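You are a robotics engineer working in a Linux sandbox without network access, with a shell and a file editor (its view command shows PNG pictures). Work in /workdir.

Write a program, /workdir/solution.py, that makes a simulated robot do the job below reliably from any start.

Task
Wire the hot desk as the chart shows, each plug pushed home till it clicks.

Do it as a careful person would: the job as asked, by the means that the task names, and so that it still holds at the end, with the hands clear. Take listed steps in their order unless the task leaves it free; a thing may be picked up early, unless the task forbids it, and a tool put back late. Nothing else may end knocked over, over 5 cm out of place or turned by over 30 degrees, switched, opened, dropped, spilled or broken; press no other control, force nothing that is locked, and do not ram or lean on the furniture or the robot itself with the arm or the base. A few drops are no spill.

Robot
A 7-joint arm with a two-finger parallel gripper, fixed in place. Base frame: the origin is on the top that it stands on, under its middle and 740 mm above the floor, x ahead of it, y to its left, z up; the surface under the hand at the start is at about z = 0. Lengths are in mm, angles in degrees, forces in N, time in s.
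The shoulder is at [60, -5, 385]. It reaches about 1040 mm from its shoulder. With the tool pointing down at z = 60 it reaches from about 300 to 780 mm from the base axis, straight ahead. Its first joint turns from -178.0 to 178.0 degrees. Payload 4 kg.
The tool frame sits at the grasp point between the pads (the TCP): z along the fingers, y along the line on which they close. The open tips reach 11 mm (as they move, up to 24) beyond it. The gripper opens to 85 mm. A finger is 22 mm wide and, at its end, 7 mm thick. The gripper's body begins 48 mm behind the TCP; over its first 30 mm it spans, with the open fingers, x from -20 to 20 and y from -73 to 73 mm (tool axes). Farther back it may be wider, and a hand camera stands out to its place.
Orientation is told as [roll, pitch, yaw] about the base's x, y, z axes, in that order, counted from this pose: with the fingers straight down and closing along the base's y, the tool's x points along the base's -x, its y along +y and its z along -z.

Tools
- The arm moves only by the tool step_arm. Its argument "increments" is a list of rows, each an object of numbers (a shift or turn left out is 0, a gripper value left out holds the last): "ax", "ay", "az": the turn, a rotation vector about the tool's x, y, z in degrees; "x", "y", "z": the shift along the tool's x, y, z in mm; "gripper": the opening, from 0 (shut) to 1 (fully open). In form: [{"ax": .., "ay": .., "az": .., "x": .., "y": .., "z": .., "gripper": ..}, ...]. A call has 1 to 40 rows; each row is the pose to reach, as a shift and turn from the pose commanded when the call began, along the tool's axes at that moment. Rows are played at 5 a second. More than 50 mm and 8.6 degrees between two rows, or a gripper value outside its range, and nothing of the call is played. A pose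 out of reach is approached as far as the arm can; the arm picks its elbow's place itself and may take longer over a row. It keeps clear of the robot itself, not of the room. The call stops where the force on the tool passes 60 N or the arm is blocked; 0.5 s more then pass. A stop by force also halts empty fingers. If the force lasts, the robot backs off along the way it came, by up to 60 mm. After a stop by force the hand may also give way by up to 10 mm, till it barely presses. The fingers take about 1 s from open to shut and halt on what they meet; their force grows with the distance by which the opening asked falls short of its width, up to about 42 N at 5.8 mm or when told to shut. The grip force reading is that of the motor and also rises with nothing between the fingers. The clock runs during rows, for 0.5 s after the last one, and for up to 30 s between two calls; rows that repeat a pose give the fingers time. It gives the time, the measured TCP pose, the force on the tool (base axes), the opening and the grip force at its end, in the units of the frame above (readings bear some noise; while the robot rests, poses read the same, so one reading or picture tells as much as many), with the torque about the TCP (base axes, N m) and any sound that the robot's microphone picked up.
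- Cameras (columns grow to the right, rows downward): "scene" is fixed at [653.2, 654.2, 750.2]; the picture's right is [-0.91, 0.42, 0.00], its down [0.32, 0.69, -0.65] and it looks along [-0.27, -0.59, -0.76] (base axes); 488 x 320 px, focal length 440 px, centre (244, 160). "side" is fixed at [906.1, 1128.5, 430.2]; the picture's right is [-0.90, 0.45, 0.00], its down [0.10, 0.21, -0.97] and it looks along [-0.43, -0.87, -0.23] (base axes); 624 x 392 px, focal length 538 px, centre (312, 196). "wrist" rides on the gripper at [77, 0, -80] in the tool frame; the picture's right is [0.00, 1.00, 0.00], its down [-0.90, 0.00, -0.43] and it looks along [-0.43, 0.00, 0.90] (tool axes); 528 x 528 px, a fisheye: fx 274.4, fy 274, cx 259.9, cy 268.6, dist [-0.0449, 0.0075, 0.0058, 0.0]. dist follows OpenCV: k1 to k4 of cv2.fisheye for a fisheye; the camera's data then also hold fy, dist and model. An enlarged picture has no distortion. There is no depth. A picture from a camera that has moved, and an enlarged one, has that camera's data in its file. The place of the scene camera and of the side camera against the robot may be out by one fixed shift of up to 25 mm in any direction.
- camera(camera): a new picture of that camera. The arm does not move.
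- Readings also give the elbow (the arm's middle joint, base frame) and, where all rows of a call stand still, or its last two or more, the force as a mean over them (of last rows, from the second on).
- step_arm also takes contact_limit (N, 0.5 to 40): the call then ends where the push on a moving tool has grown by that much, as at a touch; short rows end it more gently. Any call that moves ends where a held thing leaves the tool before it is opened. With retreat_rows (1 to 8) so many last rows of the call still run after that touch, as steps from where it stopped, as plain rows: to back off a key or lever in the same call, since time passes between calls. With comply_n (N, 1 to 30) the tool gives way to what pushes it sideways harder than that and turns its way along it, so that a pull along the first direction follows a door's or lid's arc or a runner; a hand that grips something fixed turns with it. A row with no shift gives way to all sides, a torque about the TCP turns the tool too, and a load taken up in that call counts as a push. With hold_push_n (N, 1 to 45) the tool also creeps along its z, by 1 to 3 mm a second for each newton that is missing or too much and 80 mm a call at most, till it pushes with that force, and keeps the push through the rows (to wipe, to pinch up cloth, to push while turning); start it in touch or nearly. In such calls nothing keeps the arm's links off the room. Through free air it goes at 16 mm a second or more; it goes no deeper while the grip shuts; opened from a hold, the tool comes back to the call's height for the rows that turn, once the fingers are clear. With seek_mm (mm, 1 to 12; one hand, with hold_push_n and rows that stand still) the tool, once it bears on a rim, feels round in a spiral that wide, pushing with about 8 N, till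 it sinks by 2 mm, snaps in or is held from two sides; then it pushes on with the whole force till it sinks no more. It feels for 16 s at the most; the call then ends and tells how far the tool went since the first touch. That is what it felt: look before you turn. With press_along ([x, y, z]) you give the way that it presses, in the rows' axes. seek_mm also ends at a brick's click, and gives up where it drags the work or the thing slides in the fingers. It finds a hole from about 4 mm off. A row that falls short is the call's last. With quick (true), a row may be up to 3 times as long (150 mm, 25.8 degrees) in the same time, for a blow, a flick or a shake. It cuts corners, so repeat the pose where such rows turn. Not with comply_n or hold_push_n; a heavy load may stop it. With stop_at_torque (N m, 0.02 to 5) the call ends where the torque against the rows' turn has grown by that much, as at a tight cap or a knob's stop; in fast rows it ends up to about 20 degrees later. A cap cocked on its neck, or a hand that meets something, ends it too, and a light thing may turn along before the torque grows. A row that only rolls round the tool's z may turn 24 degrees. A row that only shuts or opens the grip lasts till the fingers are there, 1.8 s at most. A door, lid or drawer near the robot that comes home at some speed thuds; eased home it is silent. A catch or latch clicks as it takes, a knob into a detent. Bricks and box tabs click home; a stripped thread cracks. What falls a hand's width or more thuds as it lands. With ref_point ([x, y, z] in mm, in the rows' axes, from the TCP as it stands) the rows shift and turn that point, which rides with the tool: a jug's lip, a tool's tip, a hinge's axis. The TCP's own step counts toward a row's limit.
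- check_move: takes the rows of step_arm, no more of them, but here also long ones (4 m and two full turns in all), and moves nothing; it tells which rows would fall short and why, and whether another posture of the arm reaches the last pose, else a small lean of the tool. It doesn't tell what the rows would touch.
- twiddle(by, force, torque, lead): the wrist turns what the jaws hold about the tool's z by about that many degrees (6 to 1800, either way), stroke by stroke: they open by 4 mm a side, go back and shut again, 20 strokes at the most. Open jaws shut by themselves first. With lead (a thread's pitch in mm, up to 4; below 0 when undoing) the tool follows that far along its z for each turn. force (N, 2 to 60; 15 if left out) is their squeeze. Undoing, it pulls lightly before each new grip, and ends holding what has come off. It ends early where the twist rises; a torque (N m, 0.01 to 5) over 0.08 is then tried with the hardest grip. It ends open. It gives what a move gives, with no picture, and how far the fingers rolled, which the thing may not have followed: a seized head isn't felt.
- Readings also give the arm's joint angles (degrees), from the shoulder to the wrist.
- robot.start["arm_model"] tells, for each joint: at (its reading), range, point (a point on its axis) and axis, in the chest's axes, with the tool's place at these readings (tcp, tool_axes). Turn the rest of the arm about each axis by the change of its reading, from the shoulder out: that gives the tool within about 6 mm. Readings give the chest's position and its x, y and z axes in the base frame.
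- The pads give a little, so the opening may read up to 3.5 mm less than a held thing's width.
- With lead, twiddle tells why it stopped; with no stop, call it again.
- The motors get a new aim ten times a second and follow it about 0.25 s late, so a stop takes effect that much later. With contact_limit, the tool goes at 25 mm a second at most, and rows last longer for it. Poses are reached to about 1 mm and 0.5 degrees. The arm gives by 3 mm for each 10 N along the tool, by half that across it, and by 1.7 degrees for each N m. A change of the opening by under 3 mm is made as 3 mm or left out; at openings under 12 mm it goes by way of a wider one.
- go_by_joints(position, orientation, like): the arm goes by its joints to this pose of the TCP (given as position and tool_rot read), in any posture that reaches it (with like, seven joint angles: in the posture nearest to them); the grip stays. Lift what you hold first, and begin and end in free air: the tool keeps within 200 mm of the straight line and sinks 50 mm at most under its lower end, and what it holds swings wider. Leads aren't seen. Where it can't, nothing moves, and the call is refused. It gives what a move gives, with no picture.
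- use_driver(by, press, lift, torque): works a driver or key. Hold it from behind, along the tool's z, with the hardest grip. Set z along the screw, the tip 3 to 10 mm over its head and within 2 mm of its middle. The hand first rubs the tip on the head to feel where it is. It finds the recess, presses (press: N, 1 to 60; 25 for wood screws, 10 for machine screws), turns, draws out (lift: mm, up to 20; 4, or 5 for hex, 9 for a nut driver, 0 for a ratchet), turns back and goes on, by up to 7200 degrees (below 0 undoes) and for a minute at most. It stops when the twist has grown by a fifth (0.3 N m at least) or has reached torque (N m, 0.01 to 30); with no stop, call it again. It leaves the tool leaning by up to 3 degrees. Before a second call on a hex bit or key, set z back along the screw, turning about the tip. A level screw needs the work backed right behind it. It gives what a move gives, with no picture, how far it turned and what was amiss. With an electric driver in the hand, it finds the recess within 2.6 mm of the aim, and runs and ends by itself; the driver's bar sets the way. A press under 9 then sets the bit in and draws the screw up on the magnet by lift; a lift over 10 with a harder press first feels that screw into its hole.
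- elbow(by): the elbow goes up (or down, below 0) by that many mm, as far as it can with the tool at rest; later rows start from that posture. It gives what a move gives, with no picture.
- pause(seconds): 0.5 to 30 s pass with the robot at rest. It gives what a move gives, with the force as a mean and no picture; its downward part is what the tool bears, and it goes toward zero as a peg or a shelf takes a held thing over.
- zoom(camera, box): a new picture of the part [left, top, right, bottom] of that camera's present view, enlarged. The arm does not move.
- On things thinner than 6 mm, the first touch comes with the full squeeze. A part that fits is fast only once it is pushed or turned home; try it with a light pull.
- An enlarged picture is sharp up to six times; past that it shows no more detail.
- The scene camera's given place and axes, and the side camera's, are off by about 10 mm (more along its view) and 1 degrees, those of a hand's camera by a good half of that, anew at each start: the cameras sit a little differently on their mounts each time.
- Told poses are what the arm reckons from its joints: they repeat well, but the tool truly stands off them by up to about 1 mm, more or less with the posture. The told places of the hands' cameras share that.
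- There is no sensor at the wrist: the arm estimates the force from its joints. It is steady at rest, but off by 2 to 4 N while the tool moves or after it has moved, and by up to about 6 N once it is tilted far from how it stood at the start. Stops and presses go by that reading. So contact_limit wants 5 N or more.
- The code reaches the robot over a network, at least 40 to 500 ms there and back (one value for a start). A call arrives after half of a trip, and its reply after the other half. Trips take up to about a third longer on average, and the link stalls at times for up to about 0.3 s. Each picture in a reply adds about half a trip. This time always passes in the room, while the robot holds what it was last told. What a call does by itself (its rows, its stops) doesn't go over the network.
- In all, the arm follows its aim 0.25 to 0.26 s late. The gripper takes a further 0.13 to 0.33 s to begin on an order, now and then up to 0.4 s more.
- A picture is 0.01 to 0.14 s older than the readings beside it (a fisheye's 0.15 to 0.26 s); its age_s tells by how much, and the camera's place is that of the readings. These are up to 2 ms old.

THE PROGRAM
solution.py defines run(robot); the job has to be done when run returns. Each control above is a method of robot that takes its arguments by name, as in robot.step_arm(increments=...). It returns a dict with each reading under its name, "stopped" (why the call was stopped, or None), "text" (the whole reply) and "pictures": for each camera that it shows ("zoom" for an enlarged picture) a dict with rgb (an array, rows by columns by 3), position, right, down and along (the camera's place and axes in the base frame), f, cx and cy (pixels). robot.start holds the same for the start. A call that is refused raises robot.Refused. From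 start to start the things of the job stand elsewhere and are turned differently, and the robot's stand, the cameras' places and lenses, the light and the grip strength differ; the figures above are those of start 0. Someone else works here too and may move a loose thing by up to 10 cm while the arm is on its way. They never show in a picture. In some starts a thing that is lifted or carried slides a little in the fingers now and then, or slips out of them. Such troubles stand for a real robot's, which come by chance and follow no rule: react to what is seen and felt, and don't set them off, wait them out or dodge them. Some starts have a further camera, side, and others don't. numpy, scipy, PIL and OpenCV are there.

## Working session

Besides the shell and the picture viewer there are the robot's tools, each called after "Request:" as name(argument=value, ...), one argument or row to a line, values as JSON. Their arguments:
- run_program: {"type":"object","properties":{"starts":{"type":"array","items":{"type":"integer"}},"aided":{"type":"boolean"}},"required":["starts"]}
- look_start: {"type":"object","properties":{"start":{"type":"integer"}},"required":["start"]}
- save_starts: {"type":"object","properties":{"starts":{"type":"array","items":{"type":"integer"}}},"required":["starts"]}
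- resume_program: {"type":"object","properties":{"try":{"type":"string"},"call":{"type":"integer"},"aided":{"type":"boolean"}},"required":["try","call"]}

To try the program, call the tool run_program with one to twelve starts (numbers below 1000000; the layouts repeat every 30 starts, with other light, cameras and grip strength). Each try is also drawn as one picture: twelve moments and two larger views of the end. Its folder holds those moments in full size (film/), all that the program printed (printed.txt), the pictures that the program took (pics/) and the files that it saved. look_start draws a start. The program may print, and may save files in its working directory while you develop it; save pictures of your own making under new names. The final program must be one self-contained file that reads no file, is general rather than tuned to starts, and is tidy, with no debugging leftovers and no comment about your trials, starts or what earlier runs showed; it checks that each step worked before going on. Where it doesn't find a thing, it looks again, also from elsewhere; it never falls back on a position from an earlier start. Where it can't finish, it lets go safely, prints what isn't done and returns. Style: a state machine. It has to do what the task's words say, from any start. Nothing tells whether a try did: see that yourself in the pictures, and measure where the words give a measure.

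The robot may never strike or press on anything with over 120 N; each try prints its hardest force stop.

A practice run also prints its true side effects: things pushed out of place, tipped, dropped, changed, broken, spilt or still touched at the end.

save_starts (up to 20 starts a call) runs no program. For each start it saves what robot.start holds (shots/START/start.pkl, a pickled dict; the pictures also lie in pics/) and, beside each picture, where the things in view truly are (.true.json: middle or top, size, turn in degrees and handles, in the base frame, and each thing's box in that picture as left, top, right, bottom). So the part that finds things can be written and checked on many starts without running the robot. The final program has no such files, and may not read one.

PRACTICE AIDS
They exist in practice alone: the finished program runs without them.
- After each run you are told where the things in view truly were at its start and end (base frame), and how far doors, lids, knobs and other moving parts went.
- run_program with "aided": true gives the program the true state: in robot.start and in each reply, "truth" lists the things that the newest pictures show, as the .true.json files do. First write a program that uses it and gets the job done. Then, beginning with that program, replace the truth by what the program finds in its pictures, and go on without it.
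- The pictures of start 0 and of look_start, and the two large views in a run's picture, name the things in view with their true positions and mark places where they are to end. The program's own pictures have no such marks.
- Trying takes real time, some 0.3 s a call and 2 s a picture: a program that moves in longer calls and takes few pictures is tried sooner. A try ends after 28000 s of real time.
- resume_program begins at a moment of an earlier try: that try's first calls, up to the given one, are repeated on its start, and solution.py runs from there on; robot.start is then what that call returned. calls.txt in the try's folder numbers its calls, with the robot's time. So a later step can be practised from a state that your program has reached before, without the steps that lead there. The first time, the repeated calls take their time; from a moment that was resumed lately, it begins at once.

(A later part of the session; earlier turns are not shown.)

View /workdir/v/c.png

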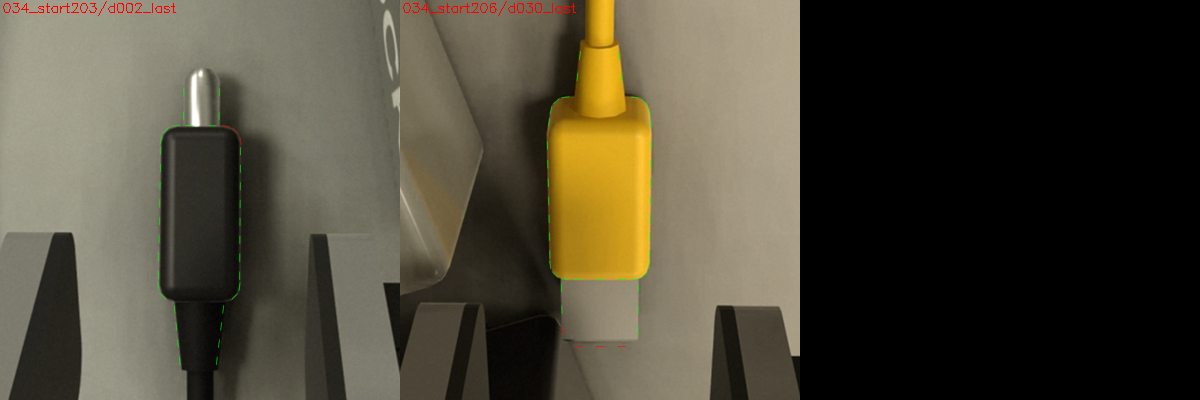

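```bash
cd /workdir && ls && wc -l src/*.py && cat build.sh && cat src/a_geom.py src/b_arm.py
```

```text
__pycache__
an1.py
an2.py
an3.py
an4.py
an5.py
an6.py
an7.py
base.py
build.sh
cal0.pkl
dn.py
ex1.py
ex2.py
ex3.py
ex4.py
ex5.py
ex6.py
ex7.py
ex8.py
exb.py
f.sh
holds.pkl
kin.py
lg.sh
lib.py
mont.py
pics
res.sh
rows.pkl
runs
shots
show.py
solution.py
src
src_v20
src_v21
src_v22
src_v23
start0
t1.py
t10.py
t11.py
t12.py
t13.py
t14.py
t15.py
t16.py
t17.py
t18.py
t19.py
t2.py
t20.py
t21.py
t22.py
t23.py
t24.py
t25.py
t26.py
t27.py
t28.py
t29.py
t3.py
t4.py
t5.py
t6.py
t7.py
t8.py
t9.py
v
   192 src/a_geom.py
   459 src/b_arm.py
   132 src/c_sockets.py
   314 src/d_plugs.py
    48 src/dev_collect.py
    62 src/dev_log.py
    31 src/dev_x.py
   145 src/e_plan.py
   364 src/f_desk.py
   603 src/g_job.py
  2350 total
#!/bin/bash
cd /workdir
if [ "$1" = final ]; then cat src/[a-z]_*.py | grep -v '# DEV$' > solution.py; else cat src/[a-z]_*.py src/dev_log.py $1 > solution.py; fi
python3 -m py_compile solution.py && wc -l solution.py
"""Wire the hot desk: find the sockets and the leads, then push every plug home.

Lengths are in mm and angles in degrees.  A pose is a 4 x 4 matrix in the base frame.
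"""
from collections import namedtuple
from functools import lru_cache
from itertools import islice, product

import cv2
import numpy as np
from numpy.lib.stride_tricks import sliding_window_view
from scipy import ndimage
from scipy.optimize import least_squares
from scipy.spatial.transform import Rotation

# ------------------------------------------------------------------ the job

# Sizes are (length, width, thickness); the body's edges are rounded, the nose's tip chamfered.
Kind = namedtuple("Kind", "body nose rounding chamfer")
KINDS = {
    "modular": Kind((26.0, 15.0, 13.0), (13.0, 11.7, 8.0), 2.5, 1.5),
    "usb": Kind((26.0, 16.0, 10.0), (9.0, 12.0, 4.5), 2.5, 1.0),
    "barrel": Kind((26.0, 12.0, 12.0), (10.0, 5.5, 5.5), 2.5, 2.5),
}
CORD = Kind((26.0, 5.0, 5.0), (1.0, 4.0, 4.0), 2.0, 0.5)   # a stretch of cord, taken like a plug
BOOT_LENGTH, BOOT_RADII = 10.0, (3.8, 2.6)

# The sockets stand in one row: kind, distance along the row, height over the desk.
Port = namedtuple("Port", "kind along height")
PORTS = {
    "light USB": Port("usb", 0, 24),
    "dock POWER": Port("barrel", 75, 32),
    "dock DATA": Port("modular", 120, 32),
    "dock USB": Port("usb", 165, 32),
    "panel POWER": Port("barrel", 250, 40),
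    "panel DATA": Port("modular", 300, 40),
    "panel PHONE": Port("modular", 350, 40),
    "panel SPARE": Port("modular", 400, 40),
    "phone LINE": Port("modular", 502, 30),
}
HOLES = {"modular": (13.6, 9.6), "usb": (13.8, 6.3), "barrel": (7.2, 7.2)}
PLATE = (24.6, 22.6)

# The wiring chart.
CHART = {
    "blue": ("panel DATA", "dock DATA"),
    "white": ("dock USB", "light USB"),
    "yellow": ("panel PHONE", "phone LINE"),
    "black": ("panel POWER", "dock POWER"),
}


def kind_of(colour):
    return KINDS[PORTS[CHART[colour][0]].kind]


class Setback(Exception):
    """A step did not work."""


class NoWay(Setback):
    """The arm cannot get to where it was to go."""


# ------------------------------------------------------------------ geometry

UP = np.array([0.0, 0.0, 1.0])
TOOL_DOWN = np.diag([-1.0, 1.0, -1.0])


def unit(v):
    v = np.asarray(v, float)
    return v / np.linalg.norm(v, axis=-1, keepdims=True)


def level(angle):
    """The horizontal direction at this bearing."""
    return np.array([np.cos(np.radians(angle)), np.sin(np.radians(angle)), 0.0])


def bearing(v):
    return np.degrees(np.arctan2(v[1], v[0]))


def wrap(angle):
    return (angle + 180.0) % 360.0 - 180.0


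def turn(vector):
    return Rotation.from_rotvec(np.array(vector, float), degrees=True).as_matrix()


def turn_vector(matrix):
    return Rotation.from_matrix(matrix).as_rotvec(degrees=True)


def pose(place=(0, 0, 0), axes=None):
    T = np.eye(4)
    T[:3, 3] = place
    if axes is not None:
        T[:3, :3] = axes
    return T


def frame(place, x, z):
    """The pose with this x axis, and its z axis as near to z as can be."""
    x = unit(x)
    y = unit(np.cross(z, x))
    return pose(place, np.column_stack([x, y, np.cross(x, y)]))


def inverse(T):
    return pose(-T[:3, :3].T @ T[:3, 3], T[:3, :3].T)


def place_in(T, points):
    return np.asarray(points, float) @ T[:3, :3].T + T[:3, 3]


def shifted(T, by):
    return pose(T[:3, 3] + by, T[:3, :3])


def gap(A, B):
    """Distance and angle between two poses."""
    cosine = (np.trace(A[:3, :3].T @ B[:3, :3]) - 1) / 2
    return np.linalg.norm(A[:3, 3] - B[:3, 3]), np.degrees(np.arccos(np.clip(cosine, -1, 1)))


def between(A, B, mm, degrees):
    """Evenly spaced poses from A (left out) to B."""
    distance, angle = gap(A, B)
    count = max(1, int(np.ceil(max(distance / mm, angle / degrees))))
    parts = np.arange(1, count + 1)[:, None] / count
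    turns = turn(parts * turn_vector(A[:3, :3].T @ B[:3, :3]))
    places = A[:3, 3] + parts * (B[:3, 3] - A[:3, 3])
    return [pose(p, A[:3, :3] @ R) for p, R in zip(places, turns)]


def chain(keys):
    """Closely spaced poses through these."""
    return keys[:1] + [T for A, B in zip(keys, keys[1:]) for T in between(A, B, 30, 10)]


def pose_of(reply):
    axes = Rotation.from_euler("xyz", reply["tool_rot"], degrees=True).as_matrix()
    return pose(reply["position"], axes @ TOOL_DOWN)


class View:
    """A picture with the pose of its camera (x right, y down, z along)."""

    def __init__(self, picture, correction=None):
        self.rgb = picture["rgb"]
        axes = np.column_stack([picture["right"], picture["down"], picture["along"]])
        self.told = pose(picture["position"], Rotation.from_matrix(axes).as_matrix())
        self.pose = self.told if correction is None else correction @ self.told
        self.focal = np.array([picture["f"], picture.get("fy", picture["f"])])
        self.centre = np.array([picture["cx"], picture["cy"]])
        self.fisheye = picture["dist"] if picture.get("model") == "fisheye" else None

    @property
    def eye(self):
        return self.pose[:3, 3]

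    def pixels(self, points):
        p = (np.asarray(points, float) - self.eye) @ self.pose[:3, :3]
        if self.fisheye is None:
            scale = 1 / np.maximum(p[..., 2], 1e-3)
        else:
            radius = np.maximum(np.hypot(p[..., 0], p[..., 1]), 1e-9)
            t = np.arctan2(radius, p[..., 2])
            scale = t * np.polyval([*self.fisheye[::-1], 1.0], t * t) / radius
        return self.centre + self.focal * p[..., :2] * scale[..., None]

    def shows(self, points, border=2):
        uv = self.pixels(points)
        return np.all((uv > border) & (uv < np.array(self.rgb.shape[1::-1]) - border), axis=-1)

    def colours(self, points, image=None):
        """The picture's colours at a two-dimensional array of points."""
        uv = (self.pixels(points) - 0.5).astype(np.float32)
        image = self.rgb.astype(np.float32) if image is None else image
        return cv2.remap(image, uv[..., 0], uv[..., 1], cv2.INTER_LINEAR,
                         borderMode=cv2.BORDER_REPLICATE)


def lattice(T, xs, ys):
    """Points in the x-y plane of a pose: rows follow ys, columns xs."""
    return T[:3, 3] + xs[None, :, None] * T[:3, 0] + ys[:, None, None] * T[:3, 1]


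# ------------------------------------------------------------------ what must not be touched

FINGER_TIP = 24.0     # how far the nearly shut fingers reach beyond the TCP
FINGER_HALF = 11.0    # half of a finger's width
FULL_OPENING = 85.0
CORD_HEIGHT = 150.0   # the hand travels above the cords that trail over the desk
ARCH_HEIGHT = 260.0   # and above the arches that they make over the sockets


def tip_height(tools):
    return tools[..., 2, 3] + FINGER_TIP * tools[..., 2, 2]


def backed(tool, back, up):
    return shifted(tool, up * UP - back * tool[:3, 2])


def ways_out(tool, height):
    """Poses with the finger tips at a height that lie above or behind a pose of the tool."""
    rise = max(0.0, height - tip_height(tool))
    upright = pose(tool[:3, 3], tool[:3, :3] @ turn(40 * np.cross(UP, -tool[2, :3])))
    backs = [backed(tool, share * rise, 0) for share in (0.4, 1.0, 0.0, 1.5)] + [upright]
    return [backed(T, 0, max(0.0, height - tip_height(T))) for T in backs]


def hand_balls(opening):
    """Balls (x, y, z, radius) in the tool frame that outline the hand."""
    pad = opening / 2
    finger = [(11, pad, 24), (11, pad + 7, 24), (11, pad + 7, 5), (7, pad + 14, 16),
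              (7, pad + 14, 2), (11, pad + 14, -13), (13, pad + 22, -17), (13, pad + 30, -19),
              (20, 25, -48), (20, 42, -85), (14, 67, -68)]
    links = [(13, pad + 33, -25), (14, pad / 2 + 48, -45), (14, 67, -68)]
    finger += [p for a, b in zip(links, links[1:]) for p in np.linspace(a, b, 4)[:3]]
    balls = [(i * x, j * y, z, 0) for x, y, z in finger for i in (-1, 1) for j in (-1, 1)]
    camera = [(66, -90), (90, -77), (102, -102), (79, -116)]
    balls += [(x, y, z, 0) for x, z in camera for y in (-15, 15)]
    balls += [(-54, y, z, 0) for y in (-22, 0, 22) for z in (-78, -122)]
    balls += [(68, y, -148, 16) for y in (-33, 0, 33)]
    balls += [(0, 0, z, 40) for z in (-120, -150, -185)]
    balls += [(0, 0, z, 47) for z in (-225, -265, -310)]
    return np.array(balls, float)


def body_height(tool):
    """How high the hand is over the desk, its fingers aside."""
    balls = hand_balls(30.0)
    balls = balls[balls[:, 2] < -40]
    return (place_in(tool, balls[:, :3])[:, 2] - balls[:, 3]).min()


class Room:
    """Boxes around the robot's stand, and later around what stands on the desk."""

    def __init__(self):
        self.boxes, self.row = {}, None
        base = np.eye(4)
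        self.add("stand", base, (-75, 133), (-126, 214), (67, 102))
        for angle in (0, 30, 60):
            self.add(f"stand's foot {angle}", pose(axes=turn([0, 0, angle])),
                     (-88, 88), (-88, 88), (0, 67))
        self.add("arm's column", base, (8, 112), (-55, 55), (100, 430))
        self.add("stand's pole", base, (-85, -10), (122, 198), (100, 1500))

    def add(self, name, T, *spans):
        spans = np.array(spans, float)
        self.boxes[name] = (T[:3, :3], place_in(T, spans.mean(axis=1)), np.ptp(spans, axis=1) / 2)
        self.axes, self.middles, self.halves = map(np.array, zip(*self.boxes.values()))

    def remove(self, name):
        self.boxes.pop(name, None)
        self.axes, self.middles, self.halves = map(np.array, zip(*self.boxes.values()))

    def furnish(self, row):
        """The row's frame has x along the sockets and y towards the back of the desk."""
        self.row = row
        self.add("light", row, (-24, 25), (-29, 66), (0, 25))
        for angle in (0, 45, 90, 135):
            self.add(f"light's dome {angle}", row @ pose((0, 45, 0), turn([0, 0, angle])),
                     (-18, 18), (-7.5, 7.5), (0, 70))
        self.add("dock", row, (53, 187), (-29, 54), (0, 33))
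        self.add("panel", row, (226, 430), (-28, 48), (0, 41))
        self.add("panel's lid", row, (226, 430), (42, 55), (0, 64))
        self.add("top of the lid", row, (226, 430), (48, 58), (0, 86))
        self.add("phone", row, (462, 590), (-29, 120), (0, 31))
        self.add("phone's keys", row, (470, 545), (30, 120), (0, 38))
        self.add("handset", row, (545, 595), (-28, 125), (0, 68))
        for step in range(4):
            self.add(f"chart {step}", row, (-60, 620), (80 + 22 * step, 380), (0, 73 * (step + 1)))
        self.add("low things beside", row, (-400, -108), (-240, 380), (0, 25))
        self.add("tall things beside", row, (-600, -130), (40, 380), (0, 300))
        self.add("back wall", row, (-1000, 1200), (340, 600), (0, 2000))
        self.add("side wall", row, (890, 1200), (-1000, 600), (0, 2000))

    def cord_heights(self, poses):
        """How high cords may reach under the hand at each of the poses."""
        if self.row is None:
            return np.full(len(poses), CORD_HEIGHT)
        x, y, _ = place_in(inverse(self.row), poses[:, :3, 3]).T
        return np.where((y > -60) & (x > -60) & (x < 570), ARCH_HEIGHT, CORD_HEIGHT)

    def distance(self, points):
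        """Signed distance from each point to the nearest box."""
        local = np.einsum("...bi,bij->...bj", points[..., None, :] - self.middles, self.axes)
        beyond = np.abs(local) - self.halves
        outside = np.linalg.norm(np.maximum(beyond, 0), axis=-1)
        return (outside + np.minimum(beyond.max(axis=-1), 0)).min(axis=-1)

    def blocks(self, target, eye):
        """Whether a box stands in the line of sight."""
        return self.distance(np.linspace(target + 30 * unit(eye - target), eye, 20)).min() < 0

    def hidden(self, eye, plane, xs, ys):
        """Which points of a lattice lie in or behind a box, as seen from the eye."""
        mask = np.zeros((len(ys), len(xs)), np.uint8)
        signs = np.array(list(product((-1, 1), repeat=3)))
        eye = place_in(inverse(plane), eye)
        for axes, middle, half in self.boxes.values():
            corners = place_in(inverse(plane), middle + (signs * half) @ axes.T)
            if corners[:, 2].max() > 0:
                heights = np.clip(corners[:, 2:], 0, 0.9 * eye[2])
                shadow = eye[:2] + (corners[:, :2] - eye[:2]) * eye[2] / (eye[2] - heights)
                shadow = (shadow - [xs[0], ys[0]]) / (xs[1] - xs[0])
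                cv2.fillConvexPoly(mask, cv2.convexHull(shadow.astype(np.int32)), 1)
        return mask > 0

    def hand_clearance(self, poses, opening, desk=True):
        """Least free space around the hand at each of the poses."""
        poses = np.asarray(poses)
        balls = hand_balls(opening)
        points = balls[:, :3] @ poses[..., :3, :3].swapaxes(-1, -2) + poses[..., None, :3, 3]
        free = self.distance(points)
        height = points[..., 2] + (0 if desk else 100 * (balls[:, 2] > 0))
        return (np.minimum(free, height) - balls[:, 3]).min(axis=-1)

    def arm_clearance(self, elbows, wrists):
        balls = np.stack([0.4 * SHOULDER + 0.6 * elbows, elbows, 0.67 * elbows + 0.33 * wrists,
                          0.33 * elbows + 0.67 * wrists], axis=-2)
        return (self.distance(balls) - [52, 68, 52, 48]).min(axis=-1)


# ------------------------------------------------------------------ postures of the arm

SHOULDER = np.array([60.0, 0.0, 385.0])
UPPER_ARM, FOREARM, HAND = 420.8, 314.4, 309.5
JOINT_LOW = np.array([-150.0, 3, -170, 18, -170, -110, -170])
JOINT_HIGH = np.array([150.0, 120, 170, 141, 170, 110, 170])
SWIVELS = np.radians(np.arange(-80.0, 81.0, 5.0))
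WRIST_TO_TOOL = np.diag([-1.0, -1.0, 1.0])
# Changes to the posture halfway along a move that may take the hand round an obstacle.
LIFTS = [(0, -lift, 0, -lift / 2, 0, 0, 0) for lift in (0, 15, 35)]
SWERVES = [(swing, -lift, 0, -lift / 2, 0, nod, 0)
           for swing, lift, nod in product((0, -25, 25), (0, 20), (0, -40, 40))]


def about(axis, angles):
    """Rotation matrices about the y (1) or z (2) axis; the angles are in radians."""
    i, j = (axis + 1) % 3, (axis + 2) % 3
    M = np.zeros(np.shape(angles) + (3, 3))
    M[..., axis, axis] = 1
    M[..., i, i] = M[..., j, j] = np.cos(angles)
    M[..., j, i] = np.sin(angles)
    M[..., i, j] = -M[..., j, i]
    return M


def forward(joints):
    """Tool poses, elbows and wrists for rows of joint angles."""
    q = np.radians(joints).T
    M = about(2, q[0]) @ about(1, q[1])
    elbows = SHOULDER + UPPER_ARM * M[..., 2]
    M = M @ about(2, -q[2]) @ about(1, q[3])
    wrists = elbows + FOREARM * M[..., 2]
    M = M @ about(2, -q[4]) @ about(1, q[5]) @ about(2, -q[6]) @ WRIST_TO_TOOL
    poses = np.tile(np.eye(4), (len(joints), 1, 1))
    poses[:, :3, :3], poses[:, :3, 3] = M, wrists + HAND * M[..., 2]
    return poses, elbows, wrists


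def postures(T, room):
    """Joint angles that reach a pose, with a cost for each; it is infinite if they won't do."""
    wrist = T[:3, 3] - HAND * T[:3, 2] - SHOULDER
    reach = np.linalg.norm(wrist)
    if not 200 < reach < UPPER_ARM + FOREARM:
        return np.zeros((2 * len(SWIVELS), 7)), np.full(2 * len(SWIVELS), np.inf)
    line = wrist / reach
    above = unit(UP - line * line[2])
    foot = (UPPER_ARM ** 2 + reach ** 2 - FOREARM ** 2) / (2 * reach)
    out = np.outer(np.cos(SWIVELS), above) + np.outer(np.sin(SWIVELS), np.cross(above, line))
    elbows = foot * line + np.sqrt(UPPER_ARM ** 2 - foot ** 2) * out
    q1, q2 = np.arctan2(elbows[:, 1], elbows[:, 0]), np.arccos(elbows[:, 2] / UPPER_ARM)
    M = about(2, q1) @ about(1, q2)
    fore = np.einsum("nji,nj->ni", M, unit(wrist - elbows))
    q3, q4 = -np.arctan2(fore[:, 1], fore[:, 0]), np.arccos(fore[:, 2])
    W = (M @ about(2, -q3) @ about(1, q4)).transpose(0, 2, 1) @ T[:3, :3] @ WRIST_TO_TOOL
    q5, q7 = -np.arctan2(W[:, 1, 2], W[:, 0, 2]), -np.arctan2(W[:, 2, 1], -W[:, 2, 0])
    q6 = np.arccos(np.clip(W[:, 2, 2], -1, 1))
    q = np.degrees(np.column_stack([q1, q2, q3, q4, q5, q6, q7]))
    q = np.vstack([q, wrap(q * [1, 1, 1, 1, 1, -1, 1] + [0, 0, 0, 0, 180, 0, 180])])
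    margin = np.minimum(q - JOINT_LOW, JOINT_HIGH - q)
    free = np.tile(room.arm_clearance(elbows + SHOULDER, wrist + SHOULDER), 2)
    cost = (np.clip(1 - margin / [15, 15, 15, 8, 20, 12, 20], 0, 1) ** 2).sum(axis=1)
    cost += np.clip(1 - free / 100, 0, 1) ** 2 + 0.3 * np.tile(SWIVELS, 2) ** 2
    cost[(margin.min(axis=1) < 0) | (free < 20)] = np.inf
    return q, cost


def joint_path(poses, room, start=None):
    """The cheapest continuous run of postures through the poses: (cost, joints)."""
    limit = np.array([22, 14, 22, 16, 45, 18, 45])
    q, total = postures(poses[0], room)
    if start is not None:
        change = np.abs(q - start) / limit
        total = np.where(change.max(axis=1) < 1, total + (change ** 2).sum(axis=1), np.inf)
    stages, parents = [q], []
    for T in poses[1:]:
        if not np.isfinite(total).any():
            break
        q, cost = postures(T, room)
        change = np.abs(q[:, None] - stages[-1][None]) / limit
        steps = np.where(change.max(axis=2) < 1, (change ** 2).sum(axis=2), np.inf) + total
        parents.append(steps.argmin(axis=1))
        total = steps.min(axis=1) + cost
        stages.append(q)
    index = total.argmin()
    if not np.isfinite(total[index]):
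        return np.inf, None
    cost, joints = total[index], [stages[-1][index]]
    for q, parent in zip(stages[-2::-1], parents[::-1]):
        index = parent[index]
        joints.append(q[index])
    return cost, np.array(joints[::-1])


def joint_line(a, b, step=6.0):
    return np.linspace(a, b, 2 + int(np.abs(b - a).max() / step))


# ------------------------------------------------------------------ the arm

class Arm:
    """Moves the arm, takes the hand camera's pictures and keeps the latest readings."""

    def __init__(self, robot):
        self.robot = robot
        self.room = Room()
        self.sounds = []
        self.trail = []                # the postures that the arm has gone through
        self.note(robot.start)
        self.wide = View(robot.start["pictures"]["wrist"])
        self.mount = inverse(self.pose) @ self.wide.told
        self.mount_error = np.eye(4)   # of the camera's told pose, in the tool's frame
        self.drift = np.zeros(3)       # of the camera's told place, in the base frame

    def note(self, reply):
        self.pose = pose_of(reply)
        self.joints = np.array(reply["joint angles"], float)
        self.opening = reply["gripper_width"]
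        self.force = np.array(reply.get("mean force", reply["force"]), float)
        self.stopped = reply["stopped"]
        if reply.get("heard"):
            self.sounds.append(str(reply["heard"]))
        return reply

    def heard(self, sound, since):
        return any(sound in entry for entry in self.sounds[since:])

    def play(self, poses, openings=(), **options):
        """One call of step_arm through these poses, reckoned from the measured pose."""
        rows = []
        for T in poses:
            step = inverse(self.pose) @ T
            values = [*step[:3, 3], *turn_vector(step[:3, :3])]
            rows.append(dict(zip(("x", "y", "z", "ax", "ay", "az"), map(float, values))))
        for row, opening in zip(rows, openings):
            row["gripper"] = float(opening / FULL_OPENING)
        return self.note(self.robot.step_arm(increments=rows, **options))

    def move(self, T, mm=20.0, **options):
        """Go straight to a pose near by.  Tells whether the hand got there."""
        poses = between(self.pose, T, mm, 6.0)
        for first in range(0, len(poses), 38):
            part = poses[first:first + 38]
            self.play(part + part[-1:], **options)
            if self.stopped:
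                return False
        distance, angle = gap(self.pose, T)
        return distance < 4 and angle < 2.5

    def settle(self, T):
        """Take out the small error that a move leaves."""
        for _ in range(3):
            distance, angle = gap(self.pose, T)
            if distance < 0.4 and angle < 0.3:
                return
            if not self.move(T):
                raise Setback("the hand does not reach its pose")

    def fingers(self, opening):
        self.play([self.pose] * 5, [opening] * 5)

    def grip(self):
        """Shut the fingers gently, step by step."""
        openings = [*np.arange(self.opening - 3.5, 12.4, -3.5), 0, 0, 0, 0]
        self.play([self.pose] * len(openings), openings)

    def go(self, joints):
        """One straight move of the joints."""
        T = forward(joints[None])[0][0]
        angles = Rotation.from_matrix(T[:3, :3] @ TOOL_DOWN).as_euler("xyz", degrees=True)
        try:
            self.note(self.robot.go_by_joints(position=T[:3, 3].tolist(),
                                              orientation=angles.tolist(), like=joints.tolist()))
        except self.robot.Refused:
            self.move(T, contact_limit=25)
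        if self.stopped or gap(self.pose, T)[0] > 12:
            raise Setback(f"the arm was held up on its way ({self.stopped})")

    def follow(self, joints):
        """Go through a run of postures, in as few straight joint moves as keep to it."""
        joints = np.vstack([self.joints, joints])
        here = 0
        while here < len(joints) - 1:
            there = here + 1
            while there + 1 < len(joints) and self.keeps_to(joints[here:there + 2]):
                there += 1
            self.go(joints[there])
            self.trail.append(joints[there])
            here = there

    def is_low(self):
        return tip_height(self.pose) < CORD_HEIGHT - 15

    def retreat(self):
        """Go back the way that the arm came, until the fingers are above the cords."""
        while self.trail and self.is_low():
            self.go(self.trail.pop())

    @staticmethod
    def keeps_to(joints):
        if np.abs(joints[-1] - joints[0]).max() > 70:
            return False
        way = np.r_[0, np.cumsum(np.linalg.norm(np.diff(joints, axis=0), axis=1))]
        straight = joints[0] + np.outer(way / max(way[-1], 1e-6), joints[-1] - joints[0])
        planned, taken = forward(joints)[0], forward(straight)[0]
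        probes = np.array([[0, 0, FINGER_TIP, 1], [90, 0, -90, 1], [0, 0, -HAND, 1]]).T
        sag = min(taken[0, 2, 3], taken[-1, 2, 3]) - taken[:, 2, 3].min()
        return np.linalg.norm((planned - taken) @ probes, axis=1).max() < 14 and sag < 35

    def is_free(self, joints, over_cords):
        """Whether the hand can cross the desk through these postures."""
        poses, elbows, wrists = forward(joints)
        free = self.room.hand_clearance(poses, 40.0)
        tips = tip_height(poses)
        arm_free = self.room.arm_clearance(elbows, wrists)
        ends = np.minimum(np.arange(len(joints)), np.arange(len(joints))[::-1])
        least = self.room.cord_heights(poses) if over_cords else min(*tips[[0, -1]], CORD_HEIGHT)
        return (np.all(free > np.minimum(min(free[0], free[-1]) - 2 + 4 * ends, 30))
                and np.all(tips > least - 15) and arm_free.min() > min(arm_free[0] - 3, 15))

    def raised(self, joints, height):
        """Postures that lift the finger tips from a posture to a height, or None."""
        T = forward(joints[None])[0][0]
        if tip_height(T) > height - 5:
            return joints[None]
        for out in ways_out(T, height):
            poses = chain([T, out])
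            free = self.room.hand_clearance(poses, 30.0)
            path = joint_path(poses, self.room, joints)[1]
            if path is not None and free.min() > min(free[0] - 2, 15):
                return path
        return None

    def route(self, goal, over_cords, bends):
        """Postures that take the hand to a posture, or None; the way may bend in its middle."""
        heights = (CORD_HEIGHT, ARCH_HEIGHT, 330, 420) if over_cords else (230, CORD_HEIGHT, 80, 0)
        for height in heights:
            out, back = self.raised(self.joints, height), self.raised(goal, height)
            if out is None or back is None:
                continue
            for bend in bends:
                middle = np.clip((out[-1] + back[-1]) / 2 + bend, JOINT_LOW, JOINT_HIGH)
                across = np.vstack([joint_line(out[-1], middle), joint_line(middle, back[-1])])
                if self.is_free(across, over_cords):
                    return np.vstack([out, across, back[::-1], goal])
        return None

    def travel(self, goals):
        """Take the hand to the first of these postures that it can get to."""
        for bends, over_cords, goal in product((LIFTS, SWERVES), (True, False), goals):
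            joints = self.route(goal, over_cords, bends)
            if joints is not None:
                return self.follow(joints)
        if not (len(goals) and self.trail and self.is_low()):
            raise NoWay("no free way for the arm")
        self.retreat()
        return self.travel(goals)

    def visit(self, choices, near=None):
        """Take the hand to one of many poses, in a posture close to the joint angles near.

        The poses come in lists, the best list first.
        """
        near = self.joints if near is None else near
        options = []
        for rank, poses in enumerate(choices):
            for T in poses if len(options) <= 12 else ():
                q, cost = postures(T, self.room)
                if np.isfinite(cost).any() and self.room.hand_clearance(T, 40.0) > 25:
                    cost = cost + np.linalg.norm(q - near, axis=1) / 120 + 0.7 * rank
                    options += [(cost[i], q[i]) for i in np.argsort(cost)[:2] if cost[i] < np.inf]
        self.travel([q for _, q in sorted(options, key=lambda option: option[0])[:10]])

    def hover(self, place, near=None):
        """Take the fingers to a place high over the desk, pointing whichever way suits."""
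        ways = [-UP] + [unit(k * level(a) - UP) for k in (0.8, 3) for a in range(0, 360, 60)]
        self.visit([[frame(place, np.cross(level(a), way), way)
                     for way in ways for a in range(0, 360, 45)]], near)

    def aim(self, target, outwards, distance, above_axis, headings=range(0, 360, 20), near=None):
        """Put the camera at a distance from a target, which shows so many degrees over its axis.

        The outward directions come in order of preference.  Headings are the allowed bearings
        of the picture's top.
        """
        to_tool = pose(axes=turn([-above_axis, 0, 0])) @ inverse(self.mount)
        self.visit([[frame(target + distance * out, np.cross(level(top), out), -out) @ to_tool
                     for top in headings if not self.room.blocks(target, target + distance * out)]
                    for out in unit(outwards)], near)
        self.rest()

    def try_aim(self, *look):
        """Aim the camera if there is a way to; tells whether there was."""
        try:
            self.aim(*look)
        except NoWay:
            return False
        return True

    def rest(self):
        self.note(self.robot.pause(seconds=0.6))

    def correction(self):
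        """Takes the camera's told pose to its true one, with the hand where it is now."""
        return self.pose @ self.mount_error @ inverse(shifted(self.pose, self.drift))

    def zoom(self, target, radius):
        """An enlarged picture of what lies within a radius of a target."""
        self.wide.pose = self.pose @ self.mount_error @ self.mount
        size = np.array(self.wide.rgb.shape[1::-1])
        angle = np.arctan2(radius, np.linalg.norm(target - self.wide.eye))
        half = np.clip(self.wide.focal[0] * angle, size[0] / 12, size[0] / 3)
        middle = np.clip(self.wide.pixels(target), half + 1, size - half - 1)
        reply = self.robot.zoom(camera="wrist", box=[*map(float, middle - half),
                                                     *map(float, middle + half)])
        view = View(reply["pictures"]["zoom"], self.correction())
        view.hand = self.pose
        return view
```

```bash
cd /workdir && cat src/f_desk.py
```

```text
# ------------------------------------------------------------------ what is known about the desk

# The part of the desk where leads are looked for, in the row's frame.
DESK_ALONG, DESK_ACROSS = np.arange(-150.0, 780), np.arange(-470.0, -26)
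LANES = (-110, -150, -190, -240)   # where leads may be laid down


def count_near(T, places):
    return sum(np.linalg.norm(T[:3, 3] - place) < 20 for place in places)


class Plug:
    """A plug that lies on the desk or is in a socket."""

    def __init__(self, colour, T, socket=None, clutter=0.0, kind=None):
        self.colour, self.kind, self.pose = colour, kind or kind_of(colour), T
        self.socket, self.clutter = socket, clutter
        self.space = ((20.0, 20.0), (20.0, 20.0))

    def approach(self, tool):
        """Where the fingers stand just before they take the plug."""
        return backed(tool, 45, 0) if self.socket else backed(tool, 20, 25)

    def lifted(self, tool):
        return backed(tool, 0, 45) if self.socket else backed(tool, 8, 32)


class Desk:
    """Where the sockets and the plugs are, and the plans that follow from that."""

    def __init__(self, room, row):
        self.room, self.row, self.front = room, row, -row[:3, 1]
        self.sockets = {name: place_in(row, (port.along, 0, port.height))
                        for name, port in PORTS.items()}
        self.home = {}           # the plugs that have clicked in, by socket
        self.standing = {}       # the plugs that stand in sockets without being home, by socket
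        self.loose = []          # the plugs last seen lying on the desk
        self.maps = None         # the last survey's likeness maps
        self.tries = []          # the places where the hand has gone for a plug
        self.crowded = []        # the places of the plugs that were left for later
        self.hoists = dict.fromkeys(CHART, 0)   # how often each lead has been laid out anew
        self.good_places = {}    # whether a plug laid at a place could be taken to its socket

    def in_row(self, T):
        return inverse(self.row) @ T

    def tries_at(self, T):
        return count_near(T, self.tries)

    def lying(self, colour):
        return [plug for plug in self.loose if plug.colour == colour]

    def clutter_at(self, colour, x, y, heading):
        return clutter_round(self.maps, colour, x - DESK_ALONG[0], y - DESK_ACROSS[0], heading)

    def sort_out(self, spots):
        """Keep the likeliest of the (score, plug) spots as the loose plugs; the lowest score."""
        self.loose, scores = [], []
        for score, plug in sorted(spots, key=lambda spot: -spot[0]):
            same = [other.pose[:3, 3] for other in self.lying(plug.colour)]
            if (score > 0.5 and len(same) < self.missing(plug.colour)
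                    and not count_near(plug.pose, same)):
                self.loose.append(plug)
                scores.append(score)
        return min(scores, default=1) * (len(scores) == sum(map(self.missing, CHART)))

    # ---- the sockets

    def seat(self, socket, depth, roll=0):
        """The pose of a plug whose tip is so deep in a socket."""
        kind = KINDS[PORTS[socket].kind]
        height = kind.body[0] / 2 + kind.nose[0] - depth
        return rolled(frame(self.sockets[socket] + height * UP, -UP, self.front), roll)

    def rise(self, T, socket):
        """How far a plug at this pose is from being fully in."""
        return T[2, 3] - self.sockets[socket][2] - KINDS[PORTS[socket].kind].body[0] / 2

    def fill(self, socket, colour, T):
        seated = shifted(T, -self.rise(T, socket) * UP)
        self.standing.pop(socket, None)
        self.home[socket] = Plug(colour, seated, socket)
        self.room.add(socket, seated, (-14, 13), (-8, 8), (-7, 7))

    def empty(self, socket):
        self.home.pop(socket, None)
        self.standing.pop(socket, None)
        self.room.remove(socket)

    def open_sockets(self, colour):
        return [socket for socket in CHART[colour] if socket not in self.home]

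    def missing(self, colour):
        """How many of a lead's plugs are in no socket."""
        standing = sum(plug.colour == colour for plug in self.standing.values())
        return len(self.open_sockets(colour)) - standing

    def anchor(self, colour):
        """Where the lead is held fast, if one of its plugs is home."""
        filled = [socket for socket in CHART[colour] if socket in self.home]
        return self.sockets[filled[0]] + 40 * UP if filled else None

    def within_reach(self, socket):
        """Whether a plug taken from the desk can go into this socket without a change of grip."""
        return postures(self.seat(socket, 0) @ grip_pose(55, 5), self.room)[1].min() < 0.9

    def awkward_sockets(self, colour):
        """The lead's open sockets that need a change of grip; they are filled first."""
        return [socket for socket in self.open_sockets(colour) if not self.within_reach(socket)]

    def parking_sockets(self, colour):
        """The free sockets in which a plug of this lead could stand while the grip is changed."""
        kind = PORTS[CHART[colour][0]].kind
        return [s for s, port in PORTS.items() if port.kind == kind and self.within_reach(s)
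                and s not in self.home and s not in self.standing]

    def wanted(self, colour):
        """For each other lead that needs a change of grip, the sockets that would do for it."""
        return [self.parking_sockets(other) for other in CHART
                if other != colour and self.awkward_sockets(other)]

    # ---- where a plug may go

    def socket_goal(self, socket, final=True):
        rolls = range(0, 360, 30) if PORTS[socket].kind == "barrel" else (0, 180)
        return Goal([self.seat(socket, -HOVER, roll) for roll in rolls], socket, final)

    def drawback(self, plug, socket):
        """How much speaks against taking a lead's first plug to this socket.

        The lead should not double back, and should draw its other plug along, but not up
        against the devices.
        """
        along = PORTS[socket].along
        outward = along - np.mean([PORTS[end].along for end in CHART[plug.colour]])
        score = float(outward * self.in_row(plug.pose)[0, 0] < 0)
        for other in self.lying(plug.colour):
            if gap(other.pose, plug.pose)[0] > 150:
                x, y, _ = self.in_row(other.pose)[:3, 3]
                span = np.hypot(x - along, y)
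                too_near = max(0, 90 + y * min(1, CORD_SPAN / span))
                score += (too_near / 27) ** 2 + max(0, 330 - span) / 300
        return score

    def goals(self, plug):
        """Where to take a plug, best first: its socket, or one where the grip can be changed."""
        ends, awkward = self.open_sockets(plug.colour), self.awkward_sockets(plug.colour)
        if plug.socket in ends and not awkward:
            ends = [plug.socket]
        elif plug.socket:
            ends = [plug.socket] if plug.socket in awkward else awkward[:1] or ends
        elif awkward:
            free = sorted(self.parking_sockets(plug.colour),
                          key=lambda s: abs(PORTS[s].along - PORTS[awkward[0]].along))
            return [self.socket_goal(socket, final=False) for socket in free]
        else:
            ends.sort(key=lambda s: self.drawback(plug, s))
        return [self.socket_goal(s) for s in ends if [s] not in self.wanted(plug.colour)
                and (s == plug.socket or s not in self.standing)]

    def place(self, x, y, heading):
        return Goal([self.row @ pose((x, y, 6), turn([0, 0, heading]))], None, False)

    def places(self, plug, headings):
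        """Free places on the desk for a plug, with one of these headings; the nearest first.

        If the lead is held fast, its plug stays put only when it points away from that socket.
        """
        now = bearing(self.in_row(plug.pose)[:3, 0])
        anchor = self.anchor(plug.colour)
        spots = [(*spot, 0) for spot in product(range(40, 600, 40), LANES, headings)]
        if anchor is not None:
            foot = place_in(inverse(self.row), anchor)
            spots = [(*(foot + radius * level(way))[:2], way + bend, abs(bend) / 12)
                     for radius in (230, 260, 290) for way in range(-155, -20, 13)
                     for bend in (0, 25, -25)]
        places = []
        for x, y, heading, strain in spots:
            goal = self.place(x, y, heading)
            distance = gap(goal.poses[0], plug.pose)[0]
            if distance > 35 and -50 < x < 700:
                places.append((distance / 100 + abs(wrap(heading - now)) / 60 + strain
                               + 20 * self.clutter_at(plug.colour, x, y, heading), goal))
        return [goal for _, goal in sorted(places, key=lambda place: place[0])]

    def better_places(self, plug):
        """A few places on the desk from which the plug could be taken to its socket."""
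        headings, roll = [], 90 * upright_face(plug.pose)[1]
        for goal in self.places(plug, (0, -30, -60, 180, 210, 240)):
            laid = Plug(plug.colour, resting(rolled(goal.poses[0], roll), plug.kind))
            heading = round(bearing(laid.pose[:3, 0]))
            key = (plug.colour, *self.home, *self.standing, *laid.pose[:2, 3].round(), heading, roll)
            if headings.count(heading) < 2:
                if key not in self.good_places:
                    self.good_places[key] = bool(self.make_plan(laid, self.goals(laid)))
                if self.good_places[key]:
                    headings.append(heading)
                    yield goal

    def lane_ends(self, colour):
        """Places for a plug that leave room for the whole lead behind it; the freest first."""
        def clutter(end):
            (x, heading), y = end
            return sum(self.clutter_at(colour, x - back * level(heading)[0], y, heading)
                       for back in (0, 340, 370)) + abs(y - LANES[1]) / 4000

        ends = product(((500, 0), (110, 180), (440, 0), (170, 180)), LANES)
        return [self.place(x, y, heading) for (x, heading), y in sorted(ends, key=clutter)]

    def ends(self, goal, kind, hold):
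        """The poses of a goal that suit a grip, best first."""
        to_tool = inverse(hold)
        if goal.socket:
            return sorted(goal.poses, key=lambda T: (T @ to_tool)[:3, 0] @ -self.front)[:5]
        upright = max((rolled(goal.poses[0], roll) for roll in range(0, 360, 10)),
                      key=lambda T: place_in(T @ to_tool, (20, 0, -100))[2])
        ends = []
        for dip in (0, 25, 50):
            axes = turn(dip * np.cross(UP, upright[:3, 0])) @ upright[:3, :3]
            T = resting(pose(upright[:3, 3], axes), kind)
            fingers = place_in(T @ to_tool, hand_balls(kind.body[1] + RELEASE)[:, :3])[:, 2].min()
            ends.append(shifted(T, (3 - min(fingers - 1, 0)) * UP))
        return ends

    # ---- how to take it there

    def grasps(self, plug, any_way):
        """The best few ways to take a plug, each with the tool's poses down from above the cords."""
        def way_in(grasp):
            before = plug.approach(grasp.tool)
            if self.room.hand_clearance([before, grasp.tool], grasp.opening, False).min() > 1.5:
                for entry in ways_out(before, CORD_HEIGHT):
                    poses = chain([entry, before])
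                    if (self.room.hand_clearance(poses, grasp.opening).min() > 1.5
                            and joint_path(poses + [grasp.tool], self.room)[1] is not None):
                        return poses
            return None

        grasps = (standing_grasps(plug.pose, plug.kind) if plug.socket
                  else lying_grasps(plug.pose, plug.kind, plug.space, any_way))
        return list(islice(((grasp, way) for grasp in grasps if (way := way_in(grasp))), 14))

    def carry_plan(self, plug, hold, goal, lead_in, joints=None):
        """A way for a held plug to a goal: (its end pose, cost, lead-in, postures), or None."""
        opening = np.abs(hold[1, :3]) @ plug.kind.body + RELEASE
        for end in self.ends(goal, plug.kind, hold):
            way = plan_carry(self.room, lead_in, hold, opening, end, self.anchor(plug.colour), joints)
            if way:
                return (end, *way)
        return None

    def make_plan(self, plug, goals, any_way=False):
        """Choose a grasp and a goal for a plug: a Plan, or None."""
        grasps = self.grasps(plug, any_way)
        for goal in goals if grasps else ():
            options = []
            for grasp, way_in in grasps:
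                lead_in = way_in + chain([grasp.tool, plug.lifted(grasp.tool)])
                way = self.carry_plan(plug, held_pose(plug.pose, grasp.tool), goal, lead_in)
                if way:
                    options.append((way[1], Plan(grasp, way[2][:len(way_in)], goal)))
                if len(options) > (3 if plug.socket else 0):
                    break
            if options:
                return min(options, key=lambda option: option[0])[1]
        return None

    def direct_plan(self, plug):
        return self.make_plan(plug, self.goals(plug))

    def detour_plan(self, plug):
        return self.make_plan(plug, self.better_places(plug), any_way=True)

    def aside_plan(self, plug):
        return self.make_plan(plug, self.places(plug, (0, 180))[:20])

    def hoist_plan(self, plug):
        for grasp, way_in in self.grasps(plug, any_way=True):
            lead_in = way_in + chain([grasp.tool, plug.lifted(grasp.tool)])
            path = joint_path(lead_in, self.room)[1]
            if path is not None:
                return Plan(grasp, path[:len(way_in)], None)
        return None

    def handles(self, colour):
        """The plugs by which a lead could be hoisted; its cord will do if no socket holds it."""
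        plugs = [plug for plug in self.home.values() if plug.colour == colour]
        plugs = plugs or [plug for plug in [*self.standing.values(), *self.loose]
                          if plug.colour == colour]
        if self.missing(colour) == 2:
            plugs += self.cord_stretches(colour)[:6]
        return sorted(plugs, key=lambda plug: self.tries_at(plug.pose) + 2 * (plug.kind is CORD))

    def cord_stretches(self, colour):
        """Stretches of a lead's cord that lie on the desk; those most in the open come first."""
        stretches = []
        for score, column, row, heading in spot_cord(self.maps[colour]):
            x, y = DESK_ALONG[column], DESK_ACROSS[row]
            score += min(-y, 120) / 200 - 5 * self.clutter_at(colour, x, y, heading)
            T = self.row @ pose((x, y, CORD.body[2] / 2), turn([0, 0, heading]))
            stretches.append((score, Plug(colour, T, kind=CORD)))
        return [plug for _, plug in sorted(stretches, key=lambda stretch: -stretch[0])]

    def blockers(self, colour):
        """The plugs that fill every socket in which this lead could have its grip changed."""
        if (not self.awkward_sockets(colour) or self.parking_sockets(colour)
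                or any(plug.kind == kind_of(colour) for plug in self.standing.values())):
            return []
        return [plug for socket, plug in self.home.items()
                if plug.kind == kind_of(colour) and self.within_reach(socket)]

    def put_off(self, plug):
        """Leave a plug for later, once, if a cord lies beside it and other leads are still to do."""
        if (min(plug.space[0]) > FINGER_ROOM or count_near(plug.pose, self.crowded)
                or len(self.lying(plug.colour)) == len(self.loose)):
            return False
        self.crowded.append(plug.pose[:3, 3])
        return True

    def difficulty(self, plug):
        """A lead that is half in is finished first; the others go from the sockets outwards.

        A lead waits while another could use its sockets for a change of grip.  One that has
        gone astray again and again is begun from its other end.
        """
        colour, ends = plug.colour, self.open_sockets(plug.colour)
        score = 0.7 * self.tries_at(plug.pose)
        if plug.socket:
            return score - 9
        score += 6 * plug.clutter + 30 * count_near(plug.pose, self.crowded)
        if len(ends) == 2:
            score -= np.mean([self.in_row(other.pose)[1, 3] for other in self.lying(colour)]) / 20
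            score += 10 * any(set(ends) & set(sockets) for sockets in self.wanted(colour))
            drawback = min(self.drawback(plug, s) for s in self.awkward_sockets(colour)[:1] or ends)
            score += 1 + (3 - drawback if self.hoists[colour] % 3 == 2 else drawback)
        return score

    def drag_way(self, plug):
        """How to drag a lying plug: (postures to above it, tool's pose on it, shift), or None.

        It is drawn away from the devices, or rolled off its narrow side, or drawn to the middle.
        """
        here = plug.pose[:3, 3] * (1, 1, 0)
        if self.in_row(plug.pose)[1, 3] > -90:
            pull = 30 * self.front
        elif upright_face(plug.pose)[1]:
            pull = 25 * level(bearing(plug.pose[:3, 0]) + 90 * (-1) ** len(self.tries))
        else:
            pull = 30 * unit(place_in(self.row, (300, -150, 0)) - here)
        leans = [turn(lean * self.row[:3, 0]) @ -UP for lean in (0, 12, 25)]
        leans += [unit(k * unit(here) - UP) for k in (0.5, 0.9)]
        for out, down, heading in product((-3, 0, 4, 8), leans, (0, 180, 30, -30, 90, -90)):
            across = np.cross(down, level(bearing(self.front) + heading))
            tool = frame(here + out * self.front + 11 * UP, np.cross(across, down), down)
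            tool = backed(tool, FINGER_TIP, 0)
            poses = chain([shifted(tool, 130 * UP), shifted(tool, 20 * UP)])
            stroke = chain([tool, shifted(tool, pull)])
            if not plug.socket and self.room.hand_clearance(poses + stroke, 0.0).min() > 2:
                path = joint_path(poses + stroke, self.room)[1]
                if path is not None:
                    return path[:len(poses)], tool, pull
        return None
```

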